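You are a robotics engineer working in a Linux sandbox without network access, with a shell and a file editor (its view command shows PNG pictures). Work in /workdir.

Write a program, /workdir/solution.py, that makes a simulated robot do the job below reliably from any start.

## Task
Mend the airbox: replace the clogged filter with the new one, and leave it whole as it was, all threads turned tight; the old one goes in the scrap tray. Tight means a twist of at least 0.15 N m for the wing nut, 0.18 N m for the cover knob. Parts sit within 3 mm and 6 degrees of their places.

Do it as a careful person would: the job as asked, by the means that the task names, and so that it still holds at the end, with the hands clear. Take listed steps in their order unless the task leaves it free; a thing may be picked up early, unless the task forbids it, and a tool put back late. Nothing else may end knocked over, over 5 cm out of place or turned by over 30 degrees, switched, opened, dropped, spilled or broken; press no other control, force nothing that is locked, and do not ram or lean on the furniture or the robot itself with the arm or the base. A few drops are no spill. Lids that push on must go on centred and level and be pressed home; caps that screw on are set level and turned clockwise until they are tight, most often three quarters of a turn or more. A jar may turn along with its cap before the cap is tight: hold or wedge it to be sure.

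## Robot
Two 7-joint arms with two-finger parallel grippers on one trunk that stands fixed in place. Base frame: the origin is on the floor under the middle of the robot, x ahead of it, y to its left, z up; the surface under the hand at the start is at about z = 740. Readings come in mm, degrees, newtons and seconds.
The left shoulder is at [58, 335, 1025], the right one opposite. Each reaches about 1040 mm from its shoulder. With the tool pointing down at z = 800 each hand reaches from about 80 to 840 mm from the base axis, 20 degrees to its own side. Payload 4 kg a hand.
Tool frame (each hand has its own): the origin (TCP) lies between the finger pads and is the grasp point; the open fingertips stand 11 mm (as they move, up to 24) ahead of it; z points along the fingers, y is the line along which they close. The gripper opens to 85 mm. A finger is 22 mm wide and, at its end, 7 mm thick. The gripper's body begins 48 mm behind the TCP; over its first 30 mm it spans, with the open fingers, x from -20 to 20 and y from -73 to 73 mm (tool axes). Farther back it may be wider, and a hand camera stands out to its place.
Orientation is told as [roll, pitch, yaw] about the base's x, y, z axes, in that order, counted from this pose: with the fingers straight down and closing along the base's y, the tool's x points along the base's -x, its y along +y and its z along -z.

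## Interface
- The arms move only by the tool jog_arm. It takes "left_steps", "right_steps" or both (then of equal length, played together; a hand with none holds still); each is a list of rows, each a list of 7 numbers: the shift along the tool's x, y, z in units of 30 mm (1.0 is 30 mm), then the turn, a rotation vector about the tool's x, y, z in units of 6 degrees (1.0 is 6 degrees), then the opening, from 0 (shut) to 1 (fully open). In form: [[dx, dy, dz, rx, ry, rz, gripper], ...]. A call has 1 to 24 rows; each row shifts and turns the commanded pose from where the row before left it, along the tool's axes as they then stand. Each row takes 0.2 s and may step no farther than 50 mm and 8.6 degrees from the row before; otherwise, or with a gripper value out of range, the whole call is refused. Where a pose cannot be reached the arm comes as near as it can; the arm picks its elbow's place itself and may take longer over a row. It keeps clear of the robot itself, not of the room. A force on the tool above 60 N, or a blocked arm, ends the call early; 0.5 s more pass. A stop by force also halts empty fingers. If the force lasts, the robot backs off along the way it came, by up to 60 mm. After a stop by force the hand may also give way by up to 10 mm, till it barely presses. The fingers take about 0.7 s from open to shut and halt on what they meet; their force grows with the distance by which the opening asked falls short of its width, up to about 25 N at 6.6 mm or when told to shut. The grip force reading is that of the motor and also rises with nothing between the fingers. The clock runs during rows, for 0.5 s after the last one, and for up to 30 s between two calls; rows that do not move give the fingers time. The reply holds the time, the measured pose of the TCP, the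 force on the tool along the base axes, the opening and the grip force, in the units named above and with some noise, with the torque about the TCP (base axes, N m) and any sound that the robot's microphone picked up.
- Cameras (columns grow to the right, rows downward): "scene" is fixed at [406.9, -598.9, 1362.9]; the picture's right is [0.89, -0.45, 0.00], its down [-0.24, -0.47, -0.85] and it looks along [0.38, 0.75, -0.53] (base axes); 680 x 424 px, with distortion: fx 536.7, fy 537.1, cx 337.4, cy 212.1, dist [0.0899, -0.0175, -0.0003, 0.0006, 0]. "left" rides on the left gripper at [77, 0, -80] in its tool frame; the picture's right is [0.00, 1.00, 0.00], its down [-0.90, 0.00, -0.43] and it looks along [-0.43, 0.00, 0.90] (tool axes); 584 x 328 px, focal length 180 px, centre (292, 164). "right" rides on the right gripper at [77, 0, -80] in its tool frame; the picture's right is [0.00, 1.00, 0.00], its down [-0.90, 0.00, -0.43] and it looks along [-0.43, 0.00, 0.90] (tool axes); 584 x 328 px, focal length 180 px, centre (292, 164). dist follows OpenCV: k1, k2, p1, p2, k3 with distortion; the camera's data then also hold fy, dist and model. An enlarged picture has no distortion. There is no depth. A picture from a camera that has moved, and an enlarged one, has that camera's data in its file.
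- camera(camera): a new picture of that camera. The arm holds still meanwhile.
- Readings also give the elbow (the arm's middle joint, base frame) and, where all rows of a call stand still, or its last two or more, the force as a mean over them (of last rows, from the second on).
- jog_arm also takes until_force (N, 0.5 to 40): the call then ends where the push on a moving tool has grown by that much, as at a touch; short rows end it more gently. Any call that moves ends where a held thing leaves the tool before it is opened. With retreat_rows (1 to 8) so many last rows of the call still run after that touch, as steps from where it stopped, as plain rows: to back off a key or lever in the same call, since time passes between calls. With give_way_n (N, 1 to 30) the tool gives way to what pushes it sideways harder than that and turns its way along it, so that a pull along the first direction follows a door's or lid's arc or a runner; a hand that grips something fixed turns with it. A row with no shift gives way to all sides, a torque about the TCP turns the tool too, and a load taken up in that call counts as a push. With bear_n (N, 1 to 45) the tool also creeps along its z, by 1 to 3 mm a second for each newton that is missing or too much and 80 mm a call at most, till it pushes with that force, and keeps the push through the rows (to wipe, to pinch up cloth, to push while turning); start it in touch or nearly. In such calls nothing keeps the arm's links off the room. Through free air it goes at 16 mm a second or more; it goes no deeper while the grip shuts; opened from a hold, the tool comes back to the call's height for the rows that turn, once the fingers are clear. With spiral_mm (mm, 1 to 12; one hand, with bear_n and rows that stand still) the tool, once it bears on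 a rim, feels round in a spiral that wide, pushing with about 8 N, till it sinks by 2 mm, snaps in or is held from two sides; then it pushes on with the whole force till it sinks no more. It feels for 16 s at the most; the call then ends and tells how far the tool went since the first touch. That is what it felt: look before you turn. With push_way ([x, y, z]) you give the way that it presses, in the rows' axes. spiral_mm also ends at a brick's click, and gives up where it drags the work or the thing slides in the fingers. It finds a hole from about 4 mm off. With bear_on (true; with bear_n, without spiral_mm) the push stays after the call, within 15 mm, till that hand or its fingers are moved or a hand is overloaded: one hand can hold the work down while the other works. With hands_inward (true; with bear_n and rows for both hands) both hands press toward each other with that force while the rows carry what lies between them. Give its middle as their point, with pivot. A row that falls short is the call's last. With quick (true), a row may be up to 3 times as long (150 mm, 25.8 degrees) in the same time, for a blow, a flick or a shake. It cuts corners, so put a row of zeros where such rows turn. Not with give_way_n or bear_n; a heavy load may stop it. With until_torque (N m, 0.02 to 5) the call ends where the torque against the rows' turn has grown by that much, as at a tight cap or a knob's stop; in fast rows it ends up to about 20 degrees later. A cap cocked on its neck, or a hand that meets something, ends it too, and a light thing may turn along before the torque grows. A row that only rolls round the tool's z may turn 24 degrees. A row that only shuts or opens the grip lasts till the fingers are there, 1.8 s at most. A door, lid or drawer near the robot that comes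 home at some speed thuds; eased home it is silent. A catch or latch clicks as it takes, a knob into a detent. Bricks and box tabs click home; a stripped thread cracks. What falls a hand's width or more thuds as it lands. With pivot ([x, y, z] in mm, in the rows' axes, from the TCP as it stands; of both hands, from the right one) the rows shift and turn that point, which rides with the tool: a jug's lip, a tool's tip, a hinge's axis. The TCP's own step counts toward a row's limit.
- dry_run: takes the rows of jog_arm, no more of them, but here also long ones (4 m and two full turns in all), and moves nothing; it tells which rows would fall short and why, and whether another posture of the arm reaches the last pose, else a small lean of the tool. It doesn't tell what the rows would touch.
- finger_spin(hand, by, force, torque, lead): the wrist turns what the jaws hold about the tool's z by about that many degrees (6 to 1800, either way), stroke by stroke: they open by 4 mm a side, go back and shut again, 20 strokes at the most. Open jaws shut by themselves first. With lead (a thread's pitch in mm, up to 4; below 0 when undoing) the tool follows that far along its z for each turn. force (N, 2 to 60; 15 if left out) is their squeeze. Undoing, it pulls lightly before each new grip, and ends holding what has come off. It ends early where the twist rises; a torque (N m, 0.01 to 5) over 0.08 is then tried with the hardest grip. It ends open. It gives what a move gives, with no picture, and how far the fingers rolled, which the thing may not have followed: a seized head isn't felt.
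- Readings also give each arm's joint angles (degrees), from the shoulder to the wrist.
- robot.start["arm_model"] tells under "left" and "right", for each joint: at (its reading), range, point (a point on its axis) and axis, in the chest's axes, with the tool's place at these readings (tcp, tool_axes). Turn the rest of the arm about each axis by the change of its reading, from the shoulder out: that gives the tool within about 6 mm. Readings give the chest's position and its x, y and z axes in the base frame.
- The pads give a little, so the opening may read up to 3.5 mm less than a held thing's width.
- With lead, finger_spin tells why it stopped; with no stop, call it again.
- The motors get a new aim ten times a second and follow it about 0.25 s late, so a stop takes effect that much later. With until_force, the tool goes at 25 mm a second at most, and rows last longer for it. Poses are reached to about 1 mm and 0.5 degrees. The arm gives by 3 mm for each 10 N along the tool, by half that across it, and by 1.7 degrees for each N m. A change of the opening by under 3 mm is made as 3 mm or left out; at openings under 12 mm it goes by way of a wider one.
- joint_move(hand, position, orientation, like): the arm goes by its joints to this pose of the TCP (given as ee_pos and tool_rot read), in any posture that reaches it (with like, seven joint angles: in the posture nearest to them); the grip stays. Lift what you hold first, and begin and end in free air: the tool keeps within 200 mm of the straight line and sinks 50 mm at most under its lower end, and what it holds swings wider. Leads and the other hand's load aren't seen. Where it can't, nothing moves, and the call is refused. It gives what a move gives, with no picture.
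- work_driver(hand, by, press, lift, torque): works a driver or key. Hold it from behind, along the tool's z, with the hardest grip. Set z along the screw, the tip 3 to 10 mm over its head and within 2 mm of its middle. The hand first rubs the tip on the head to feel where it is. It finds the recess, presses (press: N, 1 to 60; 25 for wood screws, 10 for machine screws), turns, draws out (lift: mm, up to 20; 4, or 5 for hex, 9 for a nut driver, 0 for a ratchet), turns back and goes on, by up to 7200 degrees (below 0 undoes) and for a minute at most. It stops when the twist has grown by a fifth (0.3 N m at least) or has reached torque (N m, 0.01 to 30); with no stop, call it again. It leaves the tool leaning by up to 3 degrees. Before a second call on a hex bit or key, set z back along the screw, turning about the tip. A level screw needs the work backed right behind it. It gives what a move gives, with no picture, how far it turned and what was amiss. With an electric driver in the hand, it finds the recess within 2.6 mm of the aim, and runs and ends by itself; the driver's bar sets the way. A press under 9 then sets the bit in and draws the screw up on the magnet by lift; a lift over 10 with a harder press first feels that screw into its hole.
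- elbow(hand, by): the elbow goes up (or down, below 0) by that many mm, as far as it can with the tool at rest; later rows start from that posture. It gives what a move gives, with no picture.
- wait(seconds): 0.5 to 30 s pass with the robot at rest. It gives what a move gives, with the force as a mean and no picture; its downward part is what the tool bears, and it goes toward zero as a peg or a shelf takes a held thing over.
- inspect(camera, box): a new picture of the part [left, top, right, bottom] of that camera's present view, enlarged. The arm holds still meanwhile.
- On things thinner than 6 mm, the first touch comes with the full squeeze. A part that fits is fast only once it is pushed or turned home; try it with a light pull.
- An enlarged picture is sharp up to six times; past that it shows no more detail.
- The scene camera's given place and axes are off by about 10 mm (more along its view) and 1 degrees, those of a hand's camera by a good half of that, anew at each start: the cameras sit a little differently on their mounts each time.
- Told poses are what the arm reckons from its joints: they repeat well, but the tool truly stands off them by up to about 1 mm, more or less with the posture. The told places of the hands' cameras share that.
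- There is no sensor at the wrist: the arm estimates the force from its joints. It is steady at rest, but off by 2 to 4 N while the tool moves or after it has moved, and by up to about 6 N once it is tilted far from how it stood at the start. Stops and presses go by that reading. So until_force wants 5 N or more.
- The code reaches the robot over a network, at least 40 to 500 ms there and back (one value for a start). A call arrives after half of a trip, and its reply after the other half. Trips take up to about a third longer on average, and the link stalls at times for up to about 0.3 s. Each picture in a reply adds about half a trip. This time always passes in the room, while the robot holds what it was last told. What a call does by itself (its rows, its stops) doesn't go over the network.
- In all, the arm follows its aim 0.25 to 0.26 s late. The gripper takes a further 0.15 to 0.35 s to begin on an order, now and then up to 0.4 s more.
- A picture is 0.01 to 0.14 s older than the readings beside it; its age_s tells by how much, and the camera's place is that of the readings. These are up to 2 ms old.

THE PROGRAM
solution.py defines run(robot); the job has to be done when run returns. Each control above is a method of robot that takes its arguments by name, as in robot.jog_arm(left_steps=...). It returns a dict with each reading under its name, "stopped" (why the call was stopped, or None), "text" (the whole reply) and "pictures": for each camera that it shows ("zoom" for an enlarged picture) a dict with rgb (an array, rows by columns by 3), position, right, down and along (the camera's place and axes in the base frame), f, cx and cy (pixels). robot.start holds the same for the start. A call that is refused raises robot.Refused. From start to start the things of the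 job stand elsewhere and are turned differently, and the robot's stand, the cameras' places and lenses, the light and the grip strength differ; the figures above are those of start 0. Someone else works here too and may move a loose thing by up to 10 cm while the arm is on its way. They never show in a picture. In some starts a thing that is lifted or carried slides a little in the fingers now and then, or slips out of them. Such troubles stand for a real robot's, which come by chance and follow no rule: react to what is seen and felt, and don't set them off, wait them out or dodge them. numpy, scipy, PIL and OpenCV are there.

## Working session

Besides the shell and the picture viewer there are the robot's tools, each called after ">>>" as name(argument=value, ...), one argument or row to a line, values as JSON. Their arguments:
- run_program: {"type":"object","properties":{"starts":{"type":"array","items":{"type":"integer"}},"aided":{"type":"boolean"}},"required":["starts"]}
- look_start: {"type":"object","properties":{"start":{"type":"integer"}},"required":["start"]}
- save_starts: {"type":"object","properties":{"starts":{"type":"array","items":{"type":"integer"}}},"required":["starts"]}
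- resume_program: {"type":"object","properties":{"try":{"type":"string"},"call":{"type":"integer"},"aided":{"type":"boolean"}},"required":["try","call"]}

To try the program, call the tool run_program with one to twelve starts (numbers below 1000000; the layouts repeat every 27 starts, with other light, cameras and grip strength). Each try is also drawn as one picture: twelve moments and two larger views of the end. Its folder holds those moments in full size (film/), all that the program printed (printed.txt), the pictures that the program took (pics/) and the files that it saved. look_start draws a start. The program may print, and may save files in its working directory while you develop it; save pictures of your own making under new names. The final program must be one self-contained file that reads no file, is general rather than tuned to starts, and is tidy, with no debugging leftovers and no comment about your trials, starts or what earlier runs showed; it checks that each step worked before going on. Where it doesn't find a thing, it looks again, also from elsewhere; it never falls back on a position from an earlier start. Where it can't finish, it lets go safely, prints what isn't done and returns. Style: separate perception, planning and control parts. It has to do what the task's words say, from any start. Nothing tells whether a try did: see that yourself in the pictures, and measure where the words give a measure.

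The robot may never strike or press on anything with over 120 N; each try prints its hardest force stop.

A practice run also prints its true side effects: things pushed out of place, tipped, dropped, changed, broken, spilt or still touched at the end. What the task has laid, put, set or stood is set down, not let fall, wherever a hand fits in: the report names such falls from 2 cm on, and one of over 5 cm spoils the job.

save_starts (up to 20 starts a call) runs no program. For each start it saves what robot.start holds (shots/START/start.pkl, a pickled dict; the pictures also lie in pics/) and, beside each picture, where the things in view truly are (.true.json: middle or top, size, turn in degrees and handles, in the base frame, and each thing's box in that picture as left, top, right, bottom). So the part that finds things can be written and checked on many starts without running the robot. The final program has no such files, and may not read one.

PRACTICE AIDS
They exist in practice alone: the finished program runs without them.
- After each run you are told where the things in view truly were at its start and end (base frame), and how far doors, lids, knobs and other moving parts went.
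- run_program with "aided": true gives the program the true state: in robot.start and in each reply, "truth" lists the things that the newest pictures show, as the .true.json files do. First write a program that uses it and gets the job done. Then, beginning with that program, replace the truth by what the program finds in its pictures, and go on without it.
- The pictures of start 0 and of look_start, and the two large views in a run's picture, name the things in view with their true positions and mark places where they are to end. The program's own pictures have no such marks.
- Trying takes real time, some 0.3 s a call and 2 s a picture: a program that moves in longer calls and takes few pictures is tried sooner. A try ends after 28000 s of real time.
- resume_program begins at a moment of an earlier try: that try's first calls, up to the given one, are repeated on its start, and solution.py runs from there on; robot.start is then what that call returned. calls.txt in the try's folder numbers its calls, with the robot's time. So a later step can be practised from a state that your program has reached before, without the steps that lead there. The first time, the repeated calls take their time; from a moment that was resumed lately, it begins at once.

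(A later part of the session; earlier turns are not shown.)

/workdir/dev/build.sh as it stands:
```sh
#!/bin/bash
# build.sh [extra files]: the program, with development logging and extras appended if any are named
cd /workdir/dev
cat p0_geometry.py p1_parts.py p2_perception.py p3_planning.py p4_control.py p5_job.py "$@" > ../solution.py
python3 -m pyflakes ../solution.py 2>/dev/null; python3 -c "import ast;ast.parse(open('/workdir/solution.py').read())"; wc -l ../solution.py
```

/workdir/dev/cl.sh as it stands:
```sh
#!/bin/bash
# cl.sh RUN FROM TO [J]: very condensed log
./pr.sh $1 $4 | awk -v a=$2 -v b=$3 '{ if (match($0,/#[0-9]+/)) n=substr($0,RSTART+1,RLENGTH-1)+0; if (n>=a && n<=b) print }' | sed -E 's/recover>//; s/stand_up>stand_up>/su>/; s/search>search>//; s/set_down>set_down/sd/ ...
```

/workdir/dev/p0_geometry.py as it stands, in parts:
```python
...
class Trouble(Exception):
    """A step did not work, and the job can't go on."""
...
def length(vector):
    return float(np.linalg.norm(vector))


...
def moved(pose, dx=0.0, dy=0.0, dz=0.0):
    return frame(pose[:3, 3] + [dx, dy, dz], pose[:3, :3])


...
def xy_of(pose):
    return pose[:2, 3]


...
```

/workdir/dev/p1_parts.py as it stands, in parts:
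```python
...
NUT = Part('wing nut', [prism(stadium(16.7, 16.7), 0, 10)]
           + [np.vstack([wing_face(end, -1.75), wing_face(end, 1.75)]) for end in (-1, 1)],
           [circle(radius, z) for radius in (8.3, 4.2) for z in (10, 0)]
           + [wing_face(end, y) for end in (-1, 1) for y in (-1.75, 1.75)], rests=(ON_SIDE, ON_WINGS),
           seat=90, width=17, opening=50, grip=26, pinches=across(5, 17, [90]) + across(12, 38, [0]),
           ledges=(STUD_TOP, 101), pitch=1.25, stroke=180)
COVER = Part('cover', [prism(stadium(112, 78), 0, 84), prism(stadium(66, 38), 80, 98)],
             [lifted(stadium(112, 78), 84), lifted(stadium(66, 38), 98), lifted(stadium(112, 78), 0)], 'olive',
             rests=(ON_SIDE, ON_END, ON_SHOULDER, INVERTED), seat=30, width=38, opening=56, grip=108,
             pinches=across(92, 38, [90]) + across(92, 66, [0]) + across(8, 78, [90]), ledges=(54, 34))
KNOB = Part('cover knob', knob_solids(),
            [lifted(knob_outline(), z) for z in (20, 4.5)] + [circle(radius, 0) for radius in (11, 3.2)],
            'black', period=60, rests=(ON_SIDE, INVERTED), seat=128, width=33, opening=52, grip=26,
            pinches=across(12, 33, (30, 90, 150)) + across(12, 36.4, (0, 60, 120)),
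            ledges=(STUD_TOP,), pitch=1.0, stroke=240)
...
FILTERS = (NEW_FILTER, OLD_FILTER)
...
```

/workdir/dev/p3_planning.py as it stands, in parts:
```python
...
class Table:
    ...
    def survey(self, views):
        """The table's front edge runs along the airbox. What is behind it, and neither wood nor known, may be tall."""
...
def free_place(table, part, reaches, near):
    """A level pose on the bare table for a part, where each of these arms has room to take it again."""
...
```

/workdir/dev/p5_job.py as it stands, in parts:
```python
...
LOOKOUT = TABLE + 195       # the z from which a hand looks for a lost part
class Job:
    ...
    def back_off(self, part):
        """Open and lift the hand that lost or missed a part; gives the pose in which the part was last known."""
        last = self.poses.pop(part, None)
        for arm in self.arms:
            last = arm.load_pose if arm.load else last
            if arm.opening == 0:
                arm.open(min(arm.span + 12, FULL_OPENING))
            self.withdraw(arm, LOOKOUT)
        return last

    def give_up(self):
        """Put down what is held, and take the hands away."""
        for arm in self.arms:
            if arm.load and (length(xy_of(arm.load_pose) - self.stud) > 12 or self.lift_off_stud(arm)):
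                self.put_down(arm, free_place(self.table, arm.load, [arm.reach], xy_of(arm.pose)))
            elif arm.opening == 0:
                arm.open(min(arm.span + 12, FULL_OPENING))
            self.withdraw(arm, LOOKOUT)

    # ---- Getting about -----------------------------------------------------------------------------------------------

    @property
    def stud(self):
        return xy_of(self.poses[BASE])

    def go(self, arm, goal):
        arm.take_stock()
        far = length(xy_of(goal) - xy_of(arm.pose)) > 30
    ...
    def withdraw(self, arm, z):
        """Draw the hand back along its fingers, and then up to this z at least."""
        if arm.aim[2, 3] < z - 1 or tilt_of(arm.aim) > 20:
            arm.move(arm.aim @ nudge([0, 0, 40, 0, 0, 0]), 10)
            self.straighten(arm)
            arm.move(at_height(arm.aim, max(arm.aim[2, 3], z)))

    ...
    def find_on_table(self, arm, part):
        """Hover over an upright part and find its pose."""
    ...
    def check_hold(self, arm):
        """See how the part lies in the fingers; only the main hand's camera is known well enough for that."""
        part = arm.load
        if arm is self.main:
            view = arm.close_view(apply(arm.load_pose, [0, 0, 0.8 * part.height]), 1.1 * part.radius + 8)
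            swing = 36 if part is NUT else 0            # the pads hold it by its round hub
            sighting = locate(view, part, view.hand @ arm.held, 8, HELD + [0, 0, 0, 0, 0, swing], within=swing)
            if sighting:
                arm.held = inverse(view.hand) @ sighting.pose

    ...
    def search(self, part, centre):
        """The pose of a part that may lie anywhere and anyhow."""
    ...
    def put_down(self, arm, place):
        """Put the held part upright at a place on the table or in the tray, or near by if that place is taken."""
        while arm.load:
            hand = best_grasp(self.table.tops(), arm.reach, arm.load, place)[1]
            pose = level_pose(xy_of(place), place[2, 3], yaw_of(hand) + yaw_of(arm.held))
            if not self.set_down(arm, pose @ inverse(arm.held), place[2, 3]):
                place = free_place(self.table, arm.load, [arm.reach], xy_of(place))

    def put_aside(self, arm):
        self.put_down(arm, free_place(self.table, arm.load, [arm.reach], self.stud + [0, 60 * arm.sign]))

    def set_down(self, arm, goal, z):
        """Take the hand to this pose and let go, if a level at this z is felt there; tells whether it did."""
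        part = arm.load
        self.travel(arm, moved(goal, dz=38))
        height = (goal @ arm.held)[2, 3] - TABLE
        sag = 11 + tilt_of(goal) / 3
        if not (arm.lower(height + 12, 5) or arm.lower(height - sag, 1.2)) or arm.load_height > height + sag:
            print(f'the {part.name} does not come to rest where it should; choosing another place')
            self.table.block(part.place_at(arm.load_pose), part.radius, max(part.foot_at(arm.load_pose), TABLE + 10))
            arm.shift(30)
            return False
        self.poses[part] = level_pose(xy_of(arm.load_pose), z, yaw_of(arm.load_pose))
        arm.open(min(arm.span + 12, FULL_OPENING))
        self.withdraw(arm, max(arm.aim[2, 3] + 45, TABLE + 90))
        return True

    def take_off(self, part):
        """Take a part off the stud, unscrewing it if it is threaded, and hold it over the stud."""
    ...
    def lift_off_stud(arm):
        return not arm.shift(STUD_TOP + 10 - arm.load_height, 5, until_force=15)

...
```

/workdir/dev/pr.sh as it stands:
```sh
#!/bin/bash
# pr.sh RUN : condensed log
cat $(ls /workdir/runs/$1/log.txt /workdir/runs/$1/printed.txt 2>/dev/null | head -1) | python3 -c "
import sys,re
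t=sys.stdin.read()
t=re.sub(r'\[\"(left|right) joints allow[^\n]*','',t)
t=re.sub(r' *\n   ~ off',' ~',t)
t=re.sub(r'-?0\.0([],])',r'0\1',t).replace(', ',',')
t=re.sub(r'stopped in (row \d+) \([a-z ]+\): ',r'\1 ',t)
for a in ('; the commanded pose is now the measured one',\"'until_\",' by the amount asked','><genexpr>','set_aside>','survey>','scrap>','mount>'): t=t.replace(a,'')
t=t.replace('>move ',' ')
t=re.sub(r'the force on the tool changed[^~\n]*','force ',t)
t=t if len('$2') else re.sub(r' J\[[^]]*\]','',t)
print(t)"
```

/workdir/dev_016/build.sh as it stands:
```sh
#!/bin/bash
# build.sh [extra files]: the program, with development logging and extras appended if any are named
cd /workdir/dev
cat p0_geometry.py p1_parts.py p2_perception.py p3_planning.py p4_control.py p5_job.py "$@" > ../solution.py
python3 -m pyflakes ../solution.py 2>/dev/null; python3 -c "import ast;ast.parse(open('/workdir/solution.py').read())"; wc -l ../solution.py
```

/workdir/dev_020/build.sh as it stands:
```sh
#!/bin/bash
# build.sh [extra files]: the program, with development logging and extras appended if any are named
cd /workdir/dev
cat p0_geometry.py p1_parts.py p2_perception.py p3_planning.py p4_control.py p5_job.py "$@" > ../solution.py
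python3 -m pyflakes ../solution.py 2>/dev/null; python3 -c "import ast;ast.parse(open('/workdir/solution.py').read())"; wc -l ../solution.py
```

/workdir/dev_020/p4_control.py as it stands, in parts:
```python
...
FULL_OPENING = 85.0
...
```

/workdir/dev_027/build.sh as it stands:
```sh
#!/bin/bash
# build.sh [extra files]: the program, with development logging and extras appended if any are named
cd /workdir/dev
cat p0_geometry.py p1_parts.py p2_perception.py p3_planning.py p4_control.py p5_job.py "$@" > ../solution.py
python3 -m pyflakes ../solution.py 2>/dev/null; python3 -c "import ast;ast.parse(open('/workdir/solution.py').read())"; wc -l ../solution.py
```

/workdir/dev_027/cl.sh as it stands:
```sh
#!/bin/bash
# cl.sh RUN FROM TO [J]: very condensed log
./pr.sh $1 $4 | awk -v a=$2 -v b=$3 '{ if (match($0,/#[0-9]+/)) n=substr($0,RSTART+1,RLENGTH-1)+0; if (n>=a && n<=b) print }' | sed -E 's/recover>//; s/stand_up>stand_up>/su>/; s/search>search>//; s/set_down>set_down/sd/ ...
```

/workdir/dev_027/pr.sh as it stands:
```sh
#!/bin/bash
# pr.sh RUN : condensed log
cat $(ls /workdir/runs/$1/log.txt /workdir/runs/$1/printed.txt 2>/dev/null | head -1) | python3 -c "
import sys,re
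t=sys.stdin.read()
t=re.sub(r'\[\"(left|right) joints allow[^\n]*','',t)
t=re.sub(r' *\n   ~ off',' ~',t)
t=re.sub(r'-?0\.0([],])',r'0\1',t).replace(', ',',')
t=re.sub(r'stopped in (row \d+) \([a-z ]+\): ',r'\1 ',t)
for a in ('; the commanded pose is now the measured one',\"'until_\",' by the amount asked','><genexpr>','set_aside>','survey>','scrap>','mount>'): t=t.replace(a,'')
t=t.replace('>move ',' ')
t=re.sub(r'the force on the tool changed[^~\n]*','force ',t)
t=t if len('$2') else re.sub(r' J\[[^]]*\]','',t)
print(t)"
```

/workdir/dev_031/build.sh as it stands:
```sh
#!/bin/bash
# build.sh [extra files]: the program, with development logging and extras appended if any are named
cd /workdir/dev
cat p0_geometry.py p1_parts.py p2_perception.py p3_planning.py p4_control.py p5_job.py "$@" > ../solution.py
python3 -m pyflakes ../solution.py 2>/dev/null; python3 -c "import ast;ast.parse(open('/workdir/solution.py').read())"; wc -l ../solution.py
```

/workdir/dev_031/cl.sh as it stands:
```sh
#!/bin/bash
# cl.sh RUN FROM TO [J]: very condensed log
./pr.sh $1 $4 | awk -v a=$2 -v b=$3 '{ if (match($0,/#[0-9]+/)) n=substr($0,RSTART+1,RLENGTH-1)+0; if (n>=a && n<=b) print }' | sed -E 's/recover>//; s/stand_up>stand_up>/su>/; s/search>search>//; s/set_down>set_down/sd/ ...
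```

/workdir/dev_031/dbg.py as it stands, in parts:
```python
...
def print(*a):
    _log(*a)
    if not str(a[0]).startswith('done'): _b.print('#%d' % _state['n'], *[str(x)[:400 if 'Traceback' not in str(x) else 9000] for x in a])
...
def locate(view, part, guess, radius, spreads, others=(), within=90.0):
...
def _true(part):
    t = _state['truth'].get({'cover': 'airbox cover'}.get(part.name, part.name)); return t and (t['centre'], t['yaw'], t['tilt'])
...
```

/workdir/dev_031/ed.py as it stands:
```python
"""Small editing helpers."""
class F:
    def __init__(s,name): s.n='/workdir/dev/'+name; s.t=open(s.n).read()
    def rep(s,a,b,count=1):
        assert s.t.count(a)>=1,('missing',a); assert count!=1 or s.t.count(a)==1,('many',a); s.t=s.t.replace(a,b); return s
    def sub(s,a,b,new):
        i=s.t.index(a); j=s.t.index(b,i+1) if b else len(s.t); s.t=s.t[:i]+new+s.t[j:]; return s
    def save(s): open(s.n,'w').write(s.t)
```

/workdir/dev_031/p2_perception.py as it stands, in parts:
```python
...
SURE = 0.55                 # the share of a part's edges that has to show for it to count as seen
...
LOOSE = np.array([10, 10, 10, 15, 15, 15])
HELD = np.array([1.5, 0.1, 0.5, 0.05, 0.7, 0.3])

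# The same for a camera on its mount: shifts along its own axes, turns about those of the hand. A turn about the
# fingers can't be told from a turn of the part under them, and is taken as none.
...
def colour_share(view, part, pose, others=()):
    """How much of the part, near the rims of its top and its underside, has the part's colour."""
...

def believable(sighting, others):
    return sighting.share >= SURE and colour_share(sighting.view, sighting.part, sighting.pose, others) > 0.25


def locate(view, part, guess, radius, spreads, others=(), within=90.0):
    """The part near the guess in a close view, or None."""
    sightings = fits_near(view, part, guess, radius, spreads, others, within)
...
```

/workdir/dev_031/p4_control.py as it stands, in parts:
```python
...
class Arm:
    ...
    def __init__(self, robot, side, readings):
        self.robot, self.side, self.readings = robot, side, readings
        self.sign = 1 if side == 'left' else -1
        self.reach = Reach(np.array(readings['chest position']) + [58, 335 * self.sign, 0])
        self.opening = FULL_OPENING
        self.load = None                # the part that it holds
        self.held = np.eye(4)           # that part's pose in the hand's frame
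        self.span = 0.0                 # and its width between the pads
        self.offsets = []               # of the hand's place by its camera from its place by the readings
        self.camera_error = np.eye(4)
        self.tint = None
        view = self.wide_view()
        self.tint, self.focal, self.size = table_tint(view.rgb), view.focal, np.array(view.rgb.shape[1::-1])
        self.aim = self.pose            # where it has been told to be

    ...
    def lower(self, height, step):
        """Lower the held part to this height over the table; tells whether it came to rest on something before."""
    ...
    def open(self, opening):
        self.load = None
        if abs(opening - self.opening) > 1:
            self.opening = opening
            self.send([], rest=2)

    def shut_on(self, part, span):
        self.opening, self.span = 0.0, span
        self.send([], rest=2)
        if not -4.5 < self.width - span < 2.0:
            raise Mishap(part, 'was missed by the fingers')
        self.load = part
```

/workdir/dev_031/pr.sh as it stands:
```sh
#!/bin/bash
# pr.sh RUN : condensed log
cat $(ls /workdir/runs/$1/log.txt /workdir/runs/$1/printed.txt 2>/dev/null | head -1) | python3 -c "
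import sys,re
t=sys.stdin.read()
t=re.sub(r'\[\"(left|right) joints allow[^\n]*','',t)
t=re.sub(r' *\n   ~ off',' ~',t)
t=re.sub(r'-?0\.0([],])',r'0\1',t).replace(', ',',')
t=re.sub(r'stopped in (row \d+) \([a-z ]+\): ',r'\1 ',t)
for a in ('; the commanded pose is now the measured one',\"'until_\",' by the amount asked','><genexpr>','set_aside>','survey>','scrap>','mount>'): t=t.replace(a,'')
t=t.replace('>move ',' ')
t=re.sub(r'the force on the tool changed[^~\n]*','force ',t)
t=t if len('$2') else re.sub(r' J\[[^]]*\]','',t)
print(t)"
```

```bash
cd /workdir/dev && cat > /tmp/e.py <<'E'
from ed import F
f=F('p2_perception.py')
f.rep("""HELD = np.array([1.5, 0.1, 0.5, 0.05, 0.7, 0.3])
""","""HELD = np.array([1.5, 0.1, 0.5, 0.05, 0.7, 0.3])
SLID = np.array([4, 0.1, 6, 0.05, 10, 0.3])
""")
f.rep("""def believable(sighting, others):
    return sighting.share >= SURE and colour_share(sighting.view, sighting.part, sighting.pose, others) > 0.25
""","""def believable(sighting, others):
    \"\"\"A full outline is enough, since a shadow can take a part's colour; only the two filters share their shape.\"\"\"
    if sighting.share > 0.85 and sighting.part not in FILTERS:
        return True
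    return sighting.share >= SURE and colour_share(sighting.view, sighting.part, sighting.pose, others) > 0.25
""")
f.save()
f=F('p4_control.py')
f.rep("""        self.span = 0.0                 # and its width between the pads
""","""        self.span = 0.0                 # its width between the pads
        self.early = 0.0                # how much higher than expected it last touched down
""")
f.rep("""        self.load = part
""","""        self.load, self.early = part, 0.0
""")
f.save()
f=F('p5_job.py')
f.rep("""            swing = 36 if part is NUT else 0            # the pads hold it by its round hub
            sighting = locate(view, part, view.hand @ arm.held, 8, HELD + [0, 0, 0, 0, 0, swing], within=swing)
            if sighting:
""","""            swing = np.array([0, 0, 0, 0, 0, 36 if part is NUT else 0])     # the pads hold it by its round hub
            guess = view.hand @ arm.held
            sighting = (locate(view, part, guess, 8, HELD + swing, within=swing[5])
                        or locate(view, part, moved(guess, dz=-10), 8, SLID + swing, within=swing[5]))
            if sighting:
""")
f.rep("""        \"\"\"Take the hand to this pose and let go, if a level at this z is felt there; tells whether it did.\"\"\"
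""","""        \"\"\"Take the hand to this pose and let go, if a level at this z is felt there; tells whether it did.

        A part that touches too early, and by the same amount at a second place, has only slid down the fingers.
        \"\"\"
""")
f.rep("""        if not (arm.lower(height + 12, 5) or arm.lower(height - sag, 1.2)) or arm.load_height > height + sag:
""","""        touched = arm.lower(height + 12, 5) or arm.lower(height - sag, 1.2)
        before, arm.early = arm.early, arm.load_height - height
        if not touched or (arm.early > sag and abs(arm.early - before) > 2):
""")
f.sub("    def give_up(self):","    # ---- Getting about","""    def give_up(self):
        \"\"\"Put down what is held, at a free place or else where it is, and take the hands away.\"\"\"
        for arm in self.arms:
            with suppress(Trouble):
                if arm.load and (length(xy_of(arm.load_pose) - self.stud) > 12 or self.lift_off_stud(arm)):
                    self.put_down(arm, free_place(self.table, arm.load, [arm.reach], xy_of(arm.pose)))
            with suppress(Mishap):
                if arm.load:
                    arm.lower(-10, 3)
            self.let_go(arm)

""")
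f.rep("""            last = arm.load_pose if arm.load else last
            if arm.opening == 0:
                arm.open(min(arm.span + 12, FULL_OPENING))
            self.withdraw(arm, LOOKOUT)
        return last
""","""            last = arm.load_pose if arm.load else last
            self.let_go(arm)
        return last

    def let_go(self, arm):
        if arm.opening == 0:
            arm.open(min(arm.span + 12, FULL_OPENING))
        self.withdraw(arm, LOOKOUT)
""")
f.save()
E
PYTHONPATH=. python3 /tmp/e.py && ./build.sh dbg.py; awk 'length>120{print FILENAME": "FNR": "length}' p*.py; cat exp_loop.py | head -40; grep -n "^8[0-5] \|^#\?8[0-5]\b" ../runs/032_start124/calls.txt | cut -c1-120
```

```text
2009 ../solution.py


# ---- experiment: tip one part over again and again, and let the program's own recovery deal with it
_stand_up = Job.stand_up
def stand_up(job, arm, part, pose):
    t = _true(part); _state['seq'].append('%d(%d e%.0f)' % (round(tilt_of(pose)), t[2], length(apply(pose, part.middle) - t[0])))
    _stand_up(job, arm, part, pose)
Job.stand_up = stand_up
_tip_w = Job.tip_onto_wings
def tip_w(job, pose): _state['seq'].append('press'); return _tip_w(job, pose)
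Job.tip_onto_wings = tip_w
def _loop(job):
    job.survey()
    part, count = _PLAN[tuple(int(v) for v in np.round(job.stud / 25) * 25)]
    rng = np.random.default_rng(int(abs(job.stud[0] * 1e4)) % 100000)
    for p in STACK:
        job.retry(job.set_aside, p)
        if p is part: break
    arm = job.main
    for k in range(count):
        _state['seq'] = []; first = [True]; n0 = _state['n']
        def step(part):
            if not first: return
            job.pick_up(arm, part); first.clear()
            lean = rng.uniform(66, 80) if part is not COVER else rng.uniform(48, 56)
            axis = np.array([rng.choice([-1, 1]), 0, 0]) if part not in (PLATE, KNOB) else np.array([0, 1, 0])
            st = part.laid(turn(axis * lean), np.zeros(2), 0); pts = hand_points(arm.span + 14)
            st = moved(st, dz=max(3, 6 - apply(st @ inverse(arm.held), pts)[:, 2].min()) + rng.uniform(0, 12))
            goals = list(itertools.islice(standing_places(job.table, arm.reach, part, st, arm.held, pts), 40))
            goal = next(g for g in (goals[i] for i in rng.permutation(len(goals))) if arm.can_reach(g))
            job.travel(arm, moved(goal, dz=30)); arm.move(goal, 8)
            arm.opening = min(arm.span + 14, 85); arm.span, span = 0, arm.span; arm.send([], rest=4); arm.span = span; arm.opening = 0.0
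            raise Mishap(part, 'tipped')
        global print
        old = print
        def print(*a): _log(*a); _state['seq'].append(str(a[0]).replace('the ' + part.name, '').replace('; looking for it again', '')[:14].strip())
        try: job.retry(step, part)
        finally: print = old; print(part.name, 'from #%d' % n0, ' '.join(_state['seq']), '-> true tilt', _true(part)[2])
Job.run = _loop
_state['seq'] = []
80:80 192.1 s jog_arm
81:81 192.5 s inspect
82:82 197.8 s jog_arm
83:83 199.9 s jog_arm
84:84 201.7 s jog_arm
85:85 202.9 s jog_arm
```

>>> run_program(
  starts=[124,111,113,116,118,122,135,136,142,145,148,151],
  aided=true,
)

```text
start 124: the program ran to its end; ended at 1323 s after 573 calls; force stops 0; side effects: none; picture: runs/033_start124/film.png
truly, at the start (base frame, mm): new filter middle [579.0, -177.0, 765.0], turned 50.0 degrees; airbox cover middle [650.0, 0.0, 819.0], turned -90.0 degrees; cover knob middle [650.0, 0.0, 878.0], turned -90.0 degrees; scrap tray top [711.0, 240.0, 744.0], turned -78.0 degrees
truly, at the end (base frame, mm): new filter middle [651.0, -1.0, 795.0], turned -90.0 degrees; airbox cover middle [650.0, -1.0, 819.0], turned -90.0 degrees; cover knob middle [650.0, 0.0, 878.0], turned -101.0 degrees; clogged filter middle [711.0, 240.0, 769.0], turned -78.0 degrees
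#207 the sealing plate left the fingers; looking for it again
#236 the clogged filter left the fingers; looking for it again
#573 real seconds 1029

start 111: the program ran to its end; ended at 1320 s after 562 calls; force stops 0; side effects: none; picture: runs/033_start111/film.png
truly, at the start (base frame, mm): new filter middle [779.0, -283.0, 765.0], turned -173.0 degrees; airbox cover middle [650.0, 0.0, 819.0], turned -90.0 degrees; cover knob middle [650.0, 0.0, 878.0], turned -90.0 degrees; scrap tray top [676.0, 203.0, 744.0], turned -108.0 degrees; scrap tray middle [676.0, 203.0, 755.0], turned -108.0 degrees
truly, at the end (base frame, mm): new filter middle [650.0, 0.0, 795.0], turned 90.0 degrees; airbox cover middle [650.0, 0.0, 819.0], turned -90.0 degrees; cover knob middle [650.0, 0.0, 878.0], turned -127.0 degrees; clogged filter middle [678.0, 202.0, 769.0], turned 71.0 degrees
#249 the new filter is not as it was; looking for it again
#562 real seconds 1006

start 113: the program ran to its end; ended at 1111 s after 516 calls; force stops 0; side effects: none; picture: runs/033_start113/film.png
truly, at the start (base frame, mm): new filter middle [472.0, -18.0, 765.0], turned 122.0 degrees; airbox cover middle [600.0, 0.0, 819.0], turned -90.0 degrees; cover knob middle [600.0, 0.0, 878.0], turned -90.0 degrees; scrap tray top [471.0, 183.0, 744.0], turned -83.0 degrees; scrap tray middle [471.0, 183.0, 755.0], turned -83.0 degrees
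truly, at the end (base frame, mm): new filter middle [600.0, 0.0, 795.0], turned 90.0 degrees; airbox cover middle [601.0, 0.0, 819.0], turned -90.0 degrees; cover knob middle [600.0, 0.0, 878.0], turned -103.0 degrees; clogged filter middle [469.0, 182.0, 769.0], turned -83.0 degrees; scrap tray top [471.0, 183.0, 744.0], turned -83.0 degrees; scrap tray middle [471.0, 183.0, 755.0], turned -83.0 degrees
#218 the clogged filter left the fingers; looking for it again
#516 real seconds 896

start 116: the program ran to its end; ended at 1114 s after 528 calls; force stops 0; side effects: none; picture: runs/033_start116/film.png
truly, at the start (base frame, mm): new filter middle [542.0, 5.0, 765.0], turned 167.0 degrees; airbox cover middle [650.0, 50.0, 819.0], turned -90.0 degrees; cover knob middle [650.0, 50.0, 878.0], turned -90.0 degrees; scrap tray top [608.0, 256.0, 744.0], turned -111.0 degrees; scrap tray middle [608.0, 256.0, 755.0], turned -111.0 degrees
truly, at the end (base frame, mm): new filter middle [651.0, 51.0, 795.0], turned 90.0 degrees; airbox cover middle [651.0, 50.0, 819.0], turned -90.0 degrees; cover knob middle [650.0, 50.0, 878.0], turned -102.0 degrees; clogged filter middle [608.0, 257.0, 769.0], turned 69.0 degrees; scrap tray middle [608.0, 256.0, 755.0], turned -111.0 degrees
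#4 joint move
#306 the wing nut was missed by the fingers; looking for it again
#528 real seconds 932

start 118: the program ran to its end; ended at 1077 s after 536 calls; force stops 0; side effects: none; picture: runs/033_start118/film.png
truly, at the start (base frame, mm): new filter middle [493.0, -169.0, 765.0], turned 26.0 degrees; airbox cover middle [600.0, -50.0, 819.0], turned -90.0 degrees; cover knob middle [600.0, -50.0, 878.0], turned -90.0 degrees; scrap tray top [468.0, 167.0, 744.0], turned -117.0 degrees; scrap tray middle [468.0, 167.0, 755.0], turned -117.0 degrees
truly, at the end (base frame, mm): new filter middle [600.0, -49.0, 795.0], turned 90.0 degrees; airbox cover middle [600.0, -49.0, 819.0], turned -90.0 degrees; cover knob middle [600.0, -50.0, 878.0], turned -105.0 degrees; clogged filter middle [468.0, 171.0, 769.0], turned -117.0 degrees; scrap tray top [468.0, 167.0, 744.0], turned -117.0 degrees; scrap tray middle [468.0, 167.0, 755.0], turned -117.0 degrees
#393 the cover left the fingers; looking for it again
#536 real seconds 950

start 122: the program ran to its end; ended at 1069 s after 526 calls; force stops 0; side effects: none; picture: runs/033_start122/film.png
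truly, at the start (base frame, mm): new filter middle [446.0, -125.0, 765.0], turned 144.0 degrees; airbox cover middle [600.0, -50.0, 819.0], turned -90.0 degrees; cover knob middle [600.0, -50.0, 878.0], turned -90.0 degrees; scrap tray top [565.0, 195.0, 744.0], turned -83.0 degrees; scrap tray middle [565.0, 195.0, 755.0], turned -83.0 degrees
truly, at the end (base frame, mm): new filter middle [600.0, -49.0, 795.0], turned -90.0 degrees; airbox cover middle [600.0, -49.0, 819.0], turned -90.0 degrees; cover knob middle [600.0, -50.0, 878.0], turned -97.0 degrees; clogged filter middle [565.0, 193.0, 769.0], turned 98.0 degrees; scrap tray top [565.0, 195.0, 744.0], turned -83.0 degrees; scrap tray middle [565.0, 195.0, 755.0], turned -83.0 degrees
#214 the clogged filter left the fingers; looking for it again
#526 real seconds 923

start 135: the program ran to its end; ended at 1118 s after 502 calls; force stops 0; side effects: none; picture: runs/033_start135/film.png
truly, at the start (base frame, mm): new filter middle [681.0, -111.0, 765.0], turned -61.0 degrees; airbox cover middle [600.0, 50.0, 819.0], turned -90.0 degrees; cover knob middle [600.0, 50.0, 878.0], turned -90.0 degrees; scrap tray top [710.0, 248.0, 744.0], turned -75.0 degrees; scrap tray middle [710.0, 248.0, 755.0], turned -75.0 degrees
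truly, at the end (base frame, mm): new filter middle [601.0, 50.0, 795.0], turned -90.0 degrees; airbox cover middle [600.0, 50.0, 819.0], turned -90.0 degrees; cover knob middle [600.0, 50.0, 878.0], turned -102.0 degrees; clogged filter middle [711.0, 248.0, 769.0], turned -75.0 degrees
#502 real seconds 907

start 136: the program ran to its end; ended at 1166 s after 564 calls; force stops 0; side effects: none; picture: runs/033_start136/film.png
truly, at the start (base frame, mm): new filter middle [616.0, -230.0, 765.0], turned -17.0 degrees; airbox cover middle [650.0, 0.0, 819.0], turned -90.0 degrees; cover knob middle [650.0, 0.0, 878.0], turned -90.0 degrees; scrap tray top [635.0, 250.0, 744.0], turned -54.0 degrees; scrap tray middle [635.0, 250.0, 755.0], turned -54.0 degrees
truly, at the end (base frame, mm): new filter middle [651.0, 0.0, 795.0], turned -90.0 degrees; airbox cover middle [650.0, -1.0, 819.0], turned -90.0 degrees; cover knob middle [650.0, 0.0, 878.0], turned -107.0 degrees; scrap tray middle [635.0, 250.0, 755.0], turned -54.0 degrees
#225 the clogged filter left the fingers; looking for it again
#564 real seconds 940

start 142: the program ran to its end; ended at 1344 s after 554 calls; force stops 0; side effects: none; picture: runs/033_start142/film.png
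truly, at the start (base frame, mm): new filter middle [504.0, -309.0, 765.0], turned -148.0 degrees; airbox cover middle [650.0, -50.0, 819.0], turned -90.0 degrees; cover knob middle [650.0, -50.0, 878.0], turned -90.0 degrees; scrap tray top [729.0, 200.0, 744.0], turned -126.0 degrees
truly, at the end (base frame, mm): new filter middle [650.0, -50.0, 795.0], turned -90.0 degrees; airbox cover middle [650.0, -50.0, 819.0], turned -90.0 degrees; cover knob middle [650.0, -50.0, 878.0], turned -110.0 degrees; clogged filter middle [737.0, 197.0, 769.0], turned -126.0 degrees; scrap tray top [729.0, 200.0, 744.0], turned -126.0 degrees
#232 the clogged filter was missed by the fingers; looking for it again
#554 real seconds 1001

start 145: the program ran to its end; ended at 1233 s after 532 calls; force stops 0; side effects: none; picture: runs/033_start145/film.png
truly, at the start (base frame, mm): new filter middle [493.0, -169.0, 765.0], turned 26.0 degrees; airbox cover middle [600.0, -50.0, 819.0], turned -90.0 degrees; cover knob middle [600.0, -50.0, 878.0], turned -90.0 degrees; scrap tray top [468.0, 167.0, 744.0], turned -117.0 degrees; scrap tray middle [468.0, 167.0, 755.0], turned -117.0 degrees
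truly, at the end (base frame, mm): new filter middle [601.0, -50.0, 795.0], turned 90.0 degrees; airbox cover middle [600.0, -50.0, 819.0], turned -90.0 degrees; cover knob middle [600.0, -50.0, 878.0], turned -106.0 degrees; clogged filter middle [470.0, 170.0, 769.0], turned -118.0 degrees; scrap tray top [468.0, 167.0, 744.0], turned -117.0 degrees; scrap tray middle [468.0, 167.0, 755.0], turned -117.0 degrees
#217 the clogged filter left the fingers; looking for it again
#532 real seconds 1007

start 148: the program ran to its end; ended at 1062 s after 500 calls; force stops 0; side effects: none; picture: runs/033_start148/film.png
truly, at the start (base frame, mm): new filter middle [611.0, -232.0, 765.0], turned 120.0 degrees; airbox cover middle [600.0, 0.0, 819.0], turned -90.0 degrees; cover knob middle [600.0, 0.0, 878.0], turned -90.0 degrees; scrap tray top [489.0, 236.0, 744.0], turned -82.0 degrees; scrap tray middle [489.0, 236.0, 755.0], turned -82.0 degrees
truly, at the end (base frame, mm): new filter middle [600.0, -1.0, 795.0], turned 90.0 degrees; airbox cover middle [600.0, 0.0, 819.0], turned -90.0 degrees; cover knob middle [600.0, 0.0, 878.0], turned -96.0 degrees; clogged filter middle [488.0, 236.0, 769.0], turned -82.0 degrees; scrap tray middle [489.0, 236.0, 755.0], turned -82.0 degrees
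#500 real seconds 879

start 151: the program ran to its end; ended at 1109 s after 525 calls; force stops 0; side effects: none; picture: runs/033_start151/film.png
truly, at the start (base frame, mm): new filter middle [579.0, -177.0, 765.0], turned 50.0 degrees; airbox cover middle [650.0, 0.0, 819.0], turned -90.0 degrees; cover knob middle [650.0, 0.0, 878.0], turned -90.0 degrees; scrap tray top [711.0, 240.0, 744.0], turned -78.0 degrees
truly, at the end (base frame, mm): new filter middle [651.0, -1.0, 795.0], turned -90.0 degrees; airbox cover middle [650.0, 0.0, 819.0], turned -90.0 degrees; cover knob middle [650.0, 0.0, 878.0], turned -104.0 degrees
#525 real seconds 932
```

```bash
cd /workdir/runs && for s in 136 151; do grep "LOC.*clogged" 033_start$s/log.txt | tail -1 | sed -E 's/shares.*TRUE/TRUE/' | cut -c1-160; done; echo; cd ../dev; for x in "033_start116 296 330" "033_start142 224 250" "032_start109 236 262"; do W=400 ./cl.sh $x | grep -E "LOC|missed|shut_on" | sed -E 's/shares.*TRUE/TRUE/; s/ -> .*(w[0-9.]+).*/ \1/' | cut -c1-130 | head -5; echo; done; python3 - <<'E'
import re,glob
for f in sorted(glob.glob('/workdir/runs/03[23]_start*/log.txt')):
    L=[l for l in open(f) if l.startswith('#')]
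    out=[]
    for i,l in enumerate(L):
        if 'tighten>open' in l:
            a=float(re.search(r'Mz(-?[\d.]+)',L[i-1])[1]); b=float(re.search(r'Mz(-?[\d.]+)',L[i+1])[1]); out.append(round(a-b,2))
    snd=set(re.findall(r'(crack\w*|thud\w*)',open(f).read()))
    print(f[14:26],out,snd or '',end=' | ')
E
```

```text
   LOC #280 scrap>find_on_table>look clogged filter ok TRUE [636.0, 251.0] 744.0 -54.0 180
   LOC #224 scrap>find_on_table>look clogged filter ok TRUE [711.0, 239.0] 744.0 -78.0 0

   LOC #298 find_on_stud>seen_on_stud>look sealing plate ok TRUE [650,51.0] 820.0 -98.0 0
   LOC #302 pick_up>find_on_table>look wing nut ok TRUE [539.0,438.0] 740.0 34.0 0
#306 l pick_up>grasp>close_in>shut_on g0  w0.0
the wing nut was missed by the fingers; looking for it again
   LOC #317 confirm wing nut ok TRUE [483.0,414.0] 740.0 40.0 0

   LOC #224 find_on_table>look scrap tray ok TRUE [729.0,200] 740.0 -126.0 0
   LOC #226 pick_up>find_on_table>look clogged filter ok TRUE [511.0,-56.0] 740.0 -148.0 0
#232 l pick_up>grasp>close_in>shut_on g0  w0.0
the clogged filter was missed by the fingers; looking for it again
   LOC #244 confirm clogged filter ok TRUE [466.0,-109.0] 740.0 -147.0 0

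   LOC #238 bring_near>pick_up>find_on_table>look new filter ok TRUE [616.0,-230] 740.0 -17.0 0
#244 r bring_near>pick_up>grasp>close_in>shut_on g0  w0.0
the new filter was missed by the fingers; looking for it again
   LOC #255 confirm new filter ok TRUE [568.0,-190] 740.0 -16.0 0
   LOC #257 confirm new filter ok TRUE [568.0,-190] 740.0 -16.0 0

032_start108 [0.38, 0.42]  | 032_start109 [0.48, 0.38]  | 032_start110 [0.49, 0.61]  | 032_start112 [0.56, 0.59]  | 032_start114 [0.44, 0.52]  | 032_start115 [0.35, 0.67]  | 032_start117 [0.58, 0.45]  | 032_start119 [0.59, 0.54]  | 032_start120 [0.46, 0.42]  | 032_start121 [0.44, 0.49]  | 032_start123 [0.56, 0.46]  | 032_start124 []  | 033_start111 [0.45, 0.86]  | 033_start113 [0.28, 0.49, 0.26, 0.38] {'thud'} | 033_start116 [0.32, 0.37]  | 033_start118 [0.42, 0.63]  | 033_start122 [0.46, 0.31]  | 033_start124 [0.25, 0.43, 0.35]  | 033_start135 [0.27, 0.42, 0.34]  | 033_start136 [0.31, 0.59]  | 033_start142 [0.36, 0.54]  | 033_start145 [0.45, 0.39]  | 033_start148 [0.42, 0.3]  | 033_start151 [0.63, 0.54]  | 
```

```bash
cd /workdir/runs && grep -E "^#" 033_start111/log.txt | grep -B9 -A1 "tighten>open" | tail -11 | sed -E 's/ J\[[^]]*\]//; s/mount>screw_down>//; s/ d\[[^]]*\]//' | cut -c1-190; echo; grep -n "thud" 033_start113/log.txt | sed -E 's/ J\[[^]]*\]//' | cut -c1-330; python3 - <<'E'
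import re,glob
v=[]
for f in sorted(glob.glob('/workdir/runs/0[23]*_start*/log.txt')):
    if not re.search(r'/0(27|29|3\d)_',f): continue
    L=[l for l in open(f) if l.startswith('#')]
    for i,l in enumerate(L):
        if 'tighten>open' in l:
            a=float(re.search(r'Mz(-?[\d.]+)',L[i-1])[1]); b=float(re.search(r'Mz(-?[\d.]+)',L[i+1])[1]); v.append((round(a-b,2),f[14:26],l.split()[0],'knob' if float(re.search(r'-> \[[^,]*,[^,]*, ([\d.]+)',l)[1])>880 else 'nut'))
print(len(v),sorted(v)[-8:])
E
grep -il "crack" */printed.txt */log.txt 2>/dev/null | head
```

```text
#546 t1290 l regrip>shut_on n2 r-0 g0  -> [649.9, -0.3, 894.3] [-0.1, -0.2, -89.3] F[0.8, 0.7, 3.4] Mz0.01 w32.4  
#547 t1295 l tighten n23 r-40 g0 {'until_torque': 0.35} -> [649.9, -0.2, 894.1] [0.0, -0.3, -112.8] F[3.1, -0.2, 4.4] Mz-0.18 w32.8 STOP stopped in row 13 (left hand): the torque grew by the
#548 t1296 l tighten n4 r-3 g0  -> [649.9, -0.2, 894.0] [0.0, -0.3, -114.7] F[1.1, 1.5, 4.6] Mz0.05 w32.8  
#549 t1298 l tighten n4 r-3 g0  -> [649.9, -0.2, 893.9] [0.0, -0.4, -117.0] F[1.6, -1.2, 6.3] Mz0.29 w32.8  
#550 t1300 l tighten n4 r-3 g0  -> [649.9, -0.2, 893.8] [0.0, -0.4, -119.5] F[1.4, 1.4, 3.9] Mz0.07 w32.8  
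#551 t1301 l tighten n4 r-3 g0  -> [649.9, -0.2, 893.7] [0.0, -0.4, -122.0] F[2.1, 1.1, 4.2] Mz0.27 w32.8  
#552 t1303 l tighten n4 r-2 g0  -> [649.9, -0.2, 893.7] [0.0, -0.4, -124.5] F[3.2, -0.7, 4.2] Mz0.37 w32.8  
#553 t1305 l tighten n4 r-3 g0  -> [649.9, -0.2, 893.7] [0.0, -0.4, -126.7] F[1.5, 1.5, 3.9] Mz0.38 w33.1  
#554 t1307 l tighten n4 r-2 g0  -> [649.9, -0.2, 893.7] [-0.1, -0.4, -129.1] F[1.7, -1.4, 4.2] Mz0.67 w33.1  
#555 t1308 l tighten>open n2 r-0 g52  -> [650.0, -0.4, 894.3] [-0.1, -0.4, -130.2] F[1.2, 0.4, 3.5] Mz-0.18 w52.0  
#556 t1310 l tighten n3 r-0 g52  -> [650.0, -0.3, 894.2] [-0.1, -0.4, -130.2] F[1.4, 0.3, 3.5] Mz-0.19 w52.0  

404:#218 t467 l scrap>take_off>lift_off_stud>shift>move n24 d[-0.0, 0.0, 117.9] r-0 g0 {'until_force': 15} -> [599.2, -1.4, 953.6] [-0.1, -0.1, 88.8] F[0.3, 0.7, 1.4] Mz0.12 w43.5 STOP stopped in row 24 (left hand): the held thing left the tool; the commanded pose is now the measured one ['heard: thud']
149 [(0.67, '032_start115', '#524', 'knob'), (0.68, '029_start31/', '#498', 'knob'), (0.68, '030_start64/', '#560', 'knob'), (0.69, '031_start95/', '#512', 'knob'), (0.71, '029_start54/', '#503', 'knob'), (0.73, '027_start15/', '#730', 'knob'), (0.84, '029_start63/', '#542', 'knob'), (0.86, '033_start111', '#555', 'knob')]
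```

```bash
cd /workdir/dev && cat > exp_giveup.py <<'E'


# ---- experiment: a wrong belief about the hold, and giving up with a part in hand
def _exp(job):
    global free_place
    job.survey(); arm = job.main
    job.take_off(KNOB); arm.held = moved(arm.held, dz=13)
    job.put_aside(arm); job.find_on_table(arm, KNOB); print('knob stands', _true(KNOB))
    job.take_off(COVER)
    if job.stud[0] > 625:
        def free_place(*a): raise Trouble('no room (test)')
    raise Trouble('test')
Job.run = _exp
E
./build.sh dbg.py exp_giveup.py
```

```text
2022 ../solution.py
```

>>> run_program(
  starts=[0,1],
  aided=true,
)

```text
start 0: the program ran to its end; ended at 227 s after 113 calls; force stops 0; side effects: none; picture: runs/034_start0/film.png
truly, at the start (base frame, mm): new filter middle [681.0, -111.0, 765.0], turned -61.0 degrees; airbox cover middle [600.0, 50.0, 819.0], turned -90.0 degrees; cover knob middle [600.0, 50.0, 878.0], turned -90.0 degrees; scrap tray top [710.0, 248.0, 744.0], turned -75.0 degrees; scrap tray middle [710.0, 248.0, 755.0], turned -75.0 degrees
truly, at the end (base frame, mm): new filter middle [681.0, -111.0, 765.0], turned -61.0 degrees; airbox cover middle [497.0, -146.0, 789.0], turned -48.0 degrees; cover knob middle [509.0, 290.0, 750.0], turned 174.0 degrees; scrap tray top [710.0, 248.0, 744.0], turned -75.0 degrees
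#80 the cover knob does not come to rest where it should; choosing another place
#89 knob stands ([509.0, 290.0, 750.0], 174.0, 0)
#103 stopping: test
#113 not done: find the airbox, the new filter and the tray; take off the cover knob; take off the cover; take off the wing nut; take off the sealing plate; put the clogged filter in the tray; fit the new filter; fit the sealing plate; fit the wing nut; fit the cover; fit the cover knob
#113 real seconds 207

start 1: the program ran to its end; ended at 261 s after 117 calls; force stops 0; side effects: none; picture: runs/034_start1/film.png
truly, at the start (base frame, mm): new filter middle [616.0, -230.0, 765.0], turned -17.0 degrees; airbox cover middle [650.0, 0.0, 819.0], turned -90.0 degrees; cover knob middle [650.0, 0.0, 878.0], turned -90.0 degrees; scrap tray top [635.0, 250.0, 744.0], turned -54.0 degrees; scrap tray middle [635.0, 250.0, 755.0], turned -54.0 degrees
truly, at the end (base frame, mm): new filter middle [616.0, -230.0, 765.0], turned -17.0 degrees; airbox cover middle [653.0, 0.0, 833.0], turned -90.0 degrees; cover knob middle [495.0, 200.0, 750.0], turned 163.0 degrees; scrap tray middle [635.0, 250.0, 755.0], turned -54.0 degrees; leaflet middle [955.0, 108.0, 873.0], turned -79.0 degrees
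#91 the cover knob does not come to rest where it should; choosing another place
#100 knob stands ([495.0, 200.0, 750.0], 163.0, 0)
#110 stopping: test
#117 not done: find the airbox, the new filter and the tray; take off the cover knob; take off the cover; take off the wing nut; take off the sealing plate; put the clogged filter in the tray; fit the new filter; fit the sealing plate; fit the wing nut; fit the cover; fit the cover knob
#117 real seconds 228
```

```bash
cd /workdir/dev && ./build.sh && rm -rf ../dev_035 && cp -r ../dev ../dev_035 && cd .. && grep -nE "truth|open\(|pickle|import |print\(|sleep|[Tt]rial|debug|experiment" solution.py | grep -v "arm.open\|def open" ; awk 'length>120' solution.py | wc -l; tail -15 solution.py; md5sum solution.py
```

```text
1937 ../solution.py
10:import itertools
11:import math
12:from collections import Counter
13:from contextlib import suppress
14:from dataclasses import dataclass
15:from functools import cached_property
17:import cv2
18:import numpy as np
19:from scipy import ndimage
20:from scipy.spatial import ConvexHull
21:from scipy.spatial.transform import Rotation
1277:        print('done:', self.to_do.pop(0))
1289:                print(f'{mishap}; looking for it again')
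1699:            print(f'the {part.name} does not come to rest where it should; choosing another place')
1932:        print(f'stopping: {trouble}')
1936:            print(f'while letting go: {further}')
1937:        print('not done: ' + '; '.join(job.to_do))
0
                return twist - arm.twist > TIGHT
        return False


def run(robot):
    job = Job(robot)
    try:
        job.run()
    except (Trouble, robot.Refused) as trouble:
        print(f'stopping: {trouble}')
        try:
            job.give_up()
        except (Trouble, robot.Refused) as further:
            print(f'while letting go: {further}')
        print('not done: ' + '; '.join(job.to_do))
6336dcaaf479ed15a9d03dda44199bab  solution.py
```

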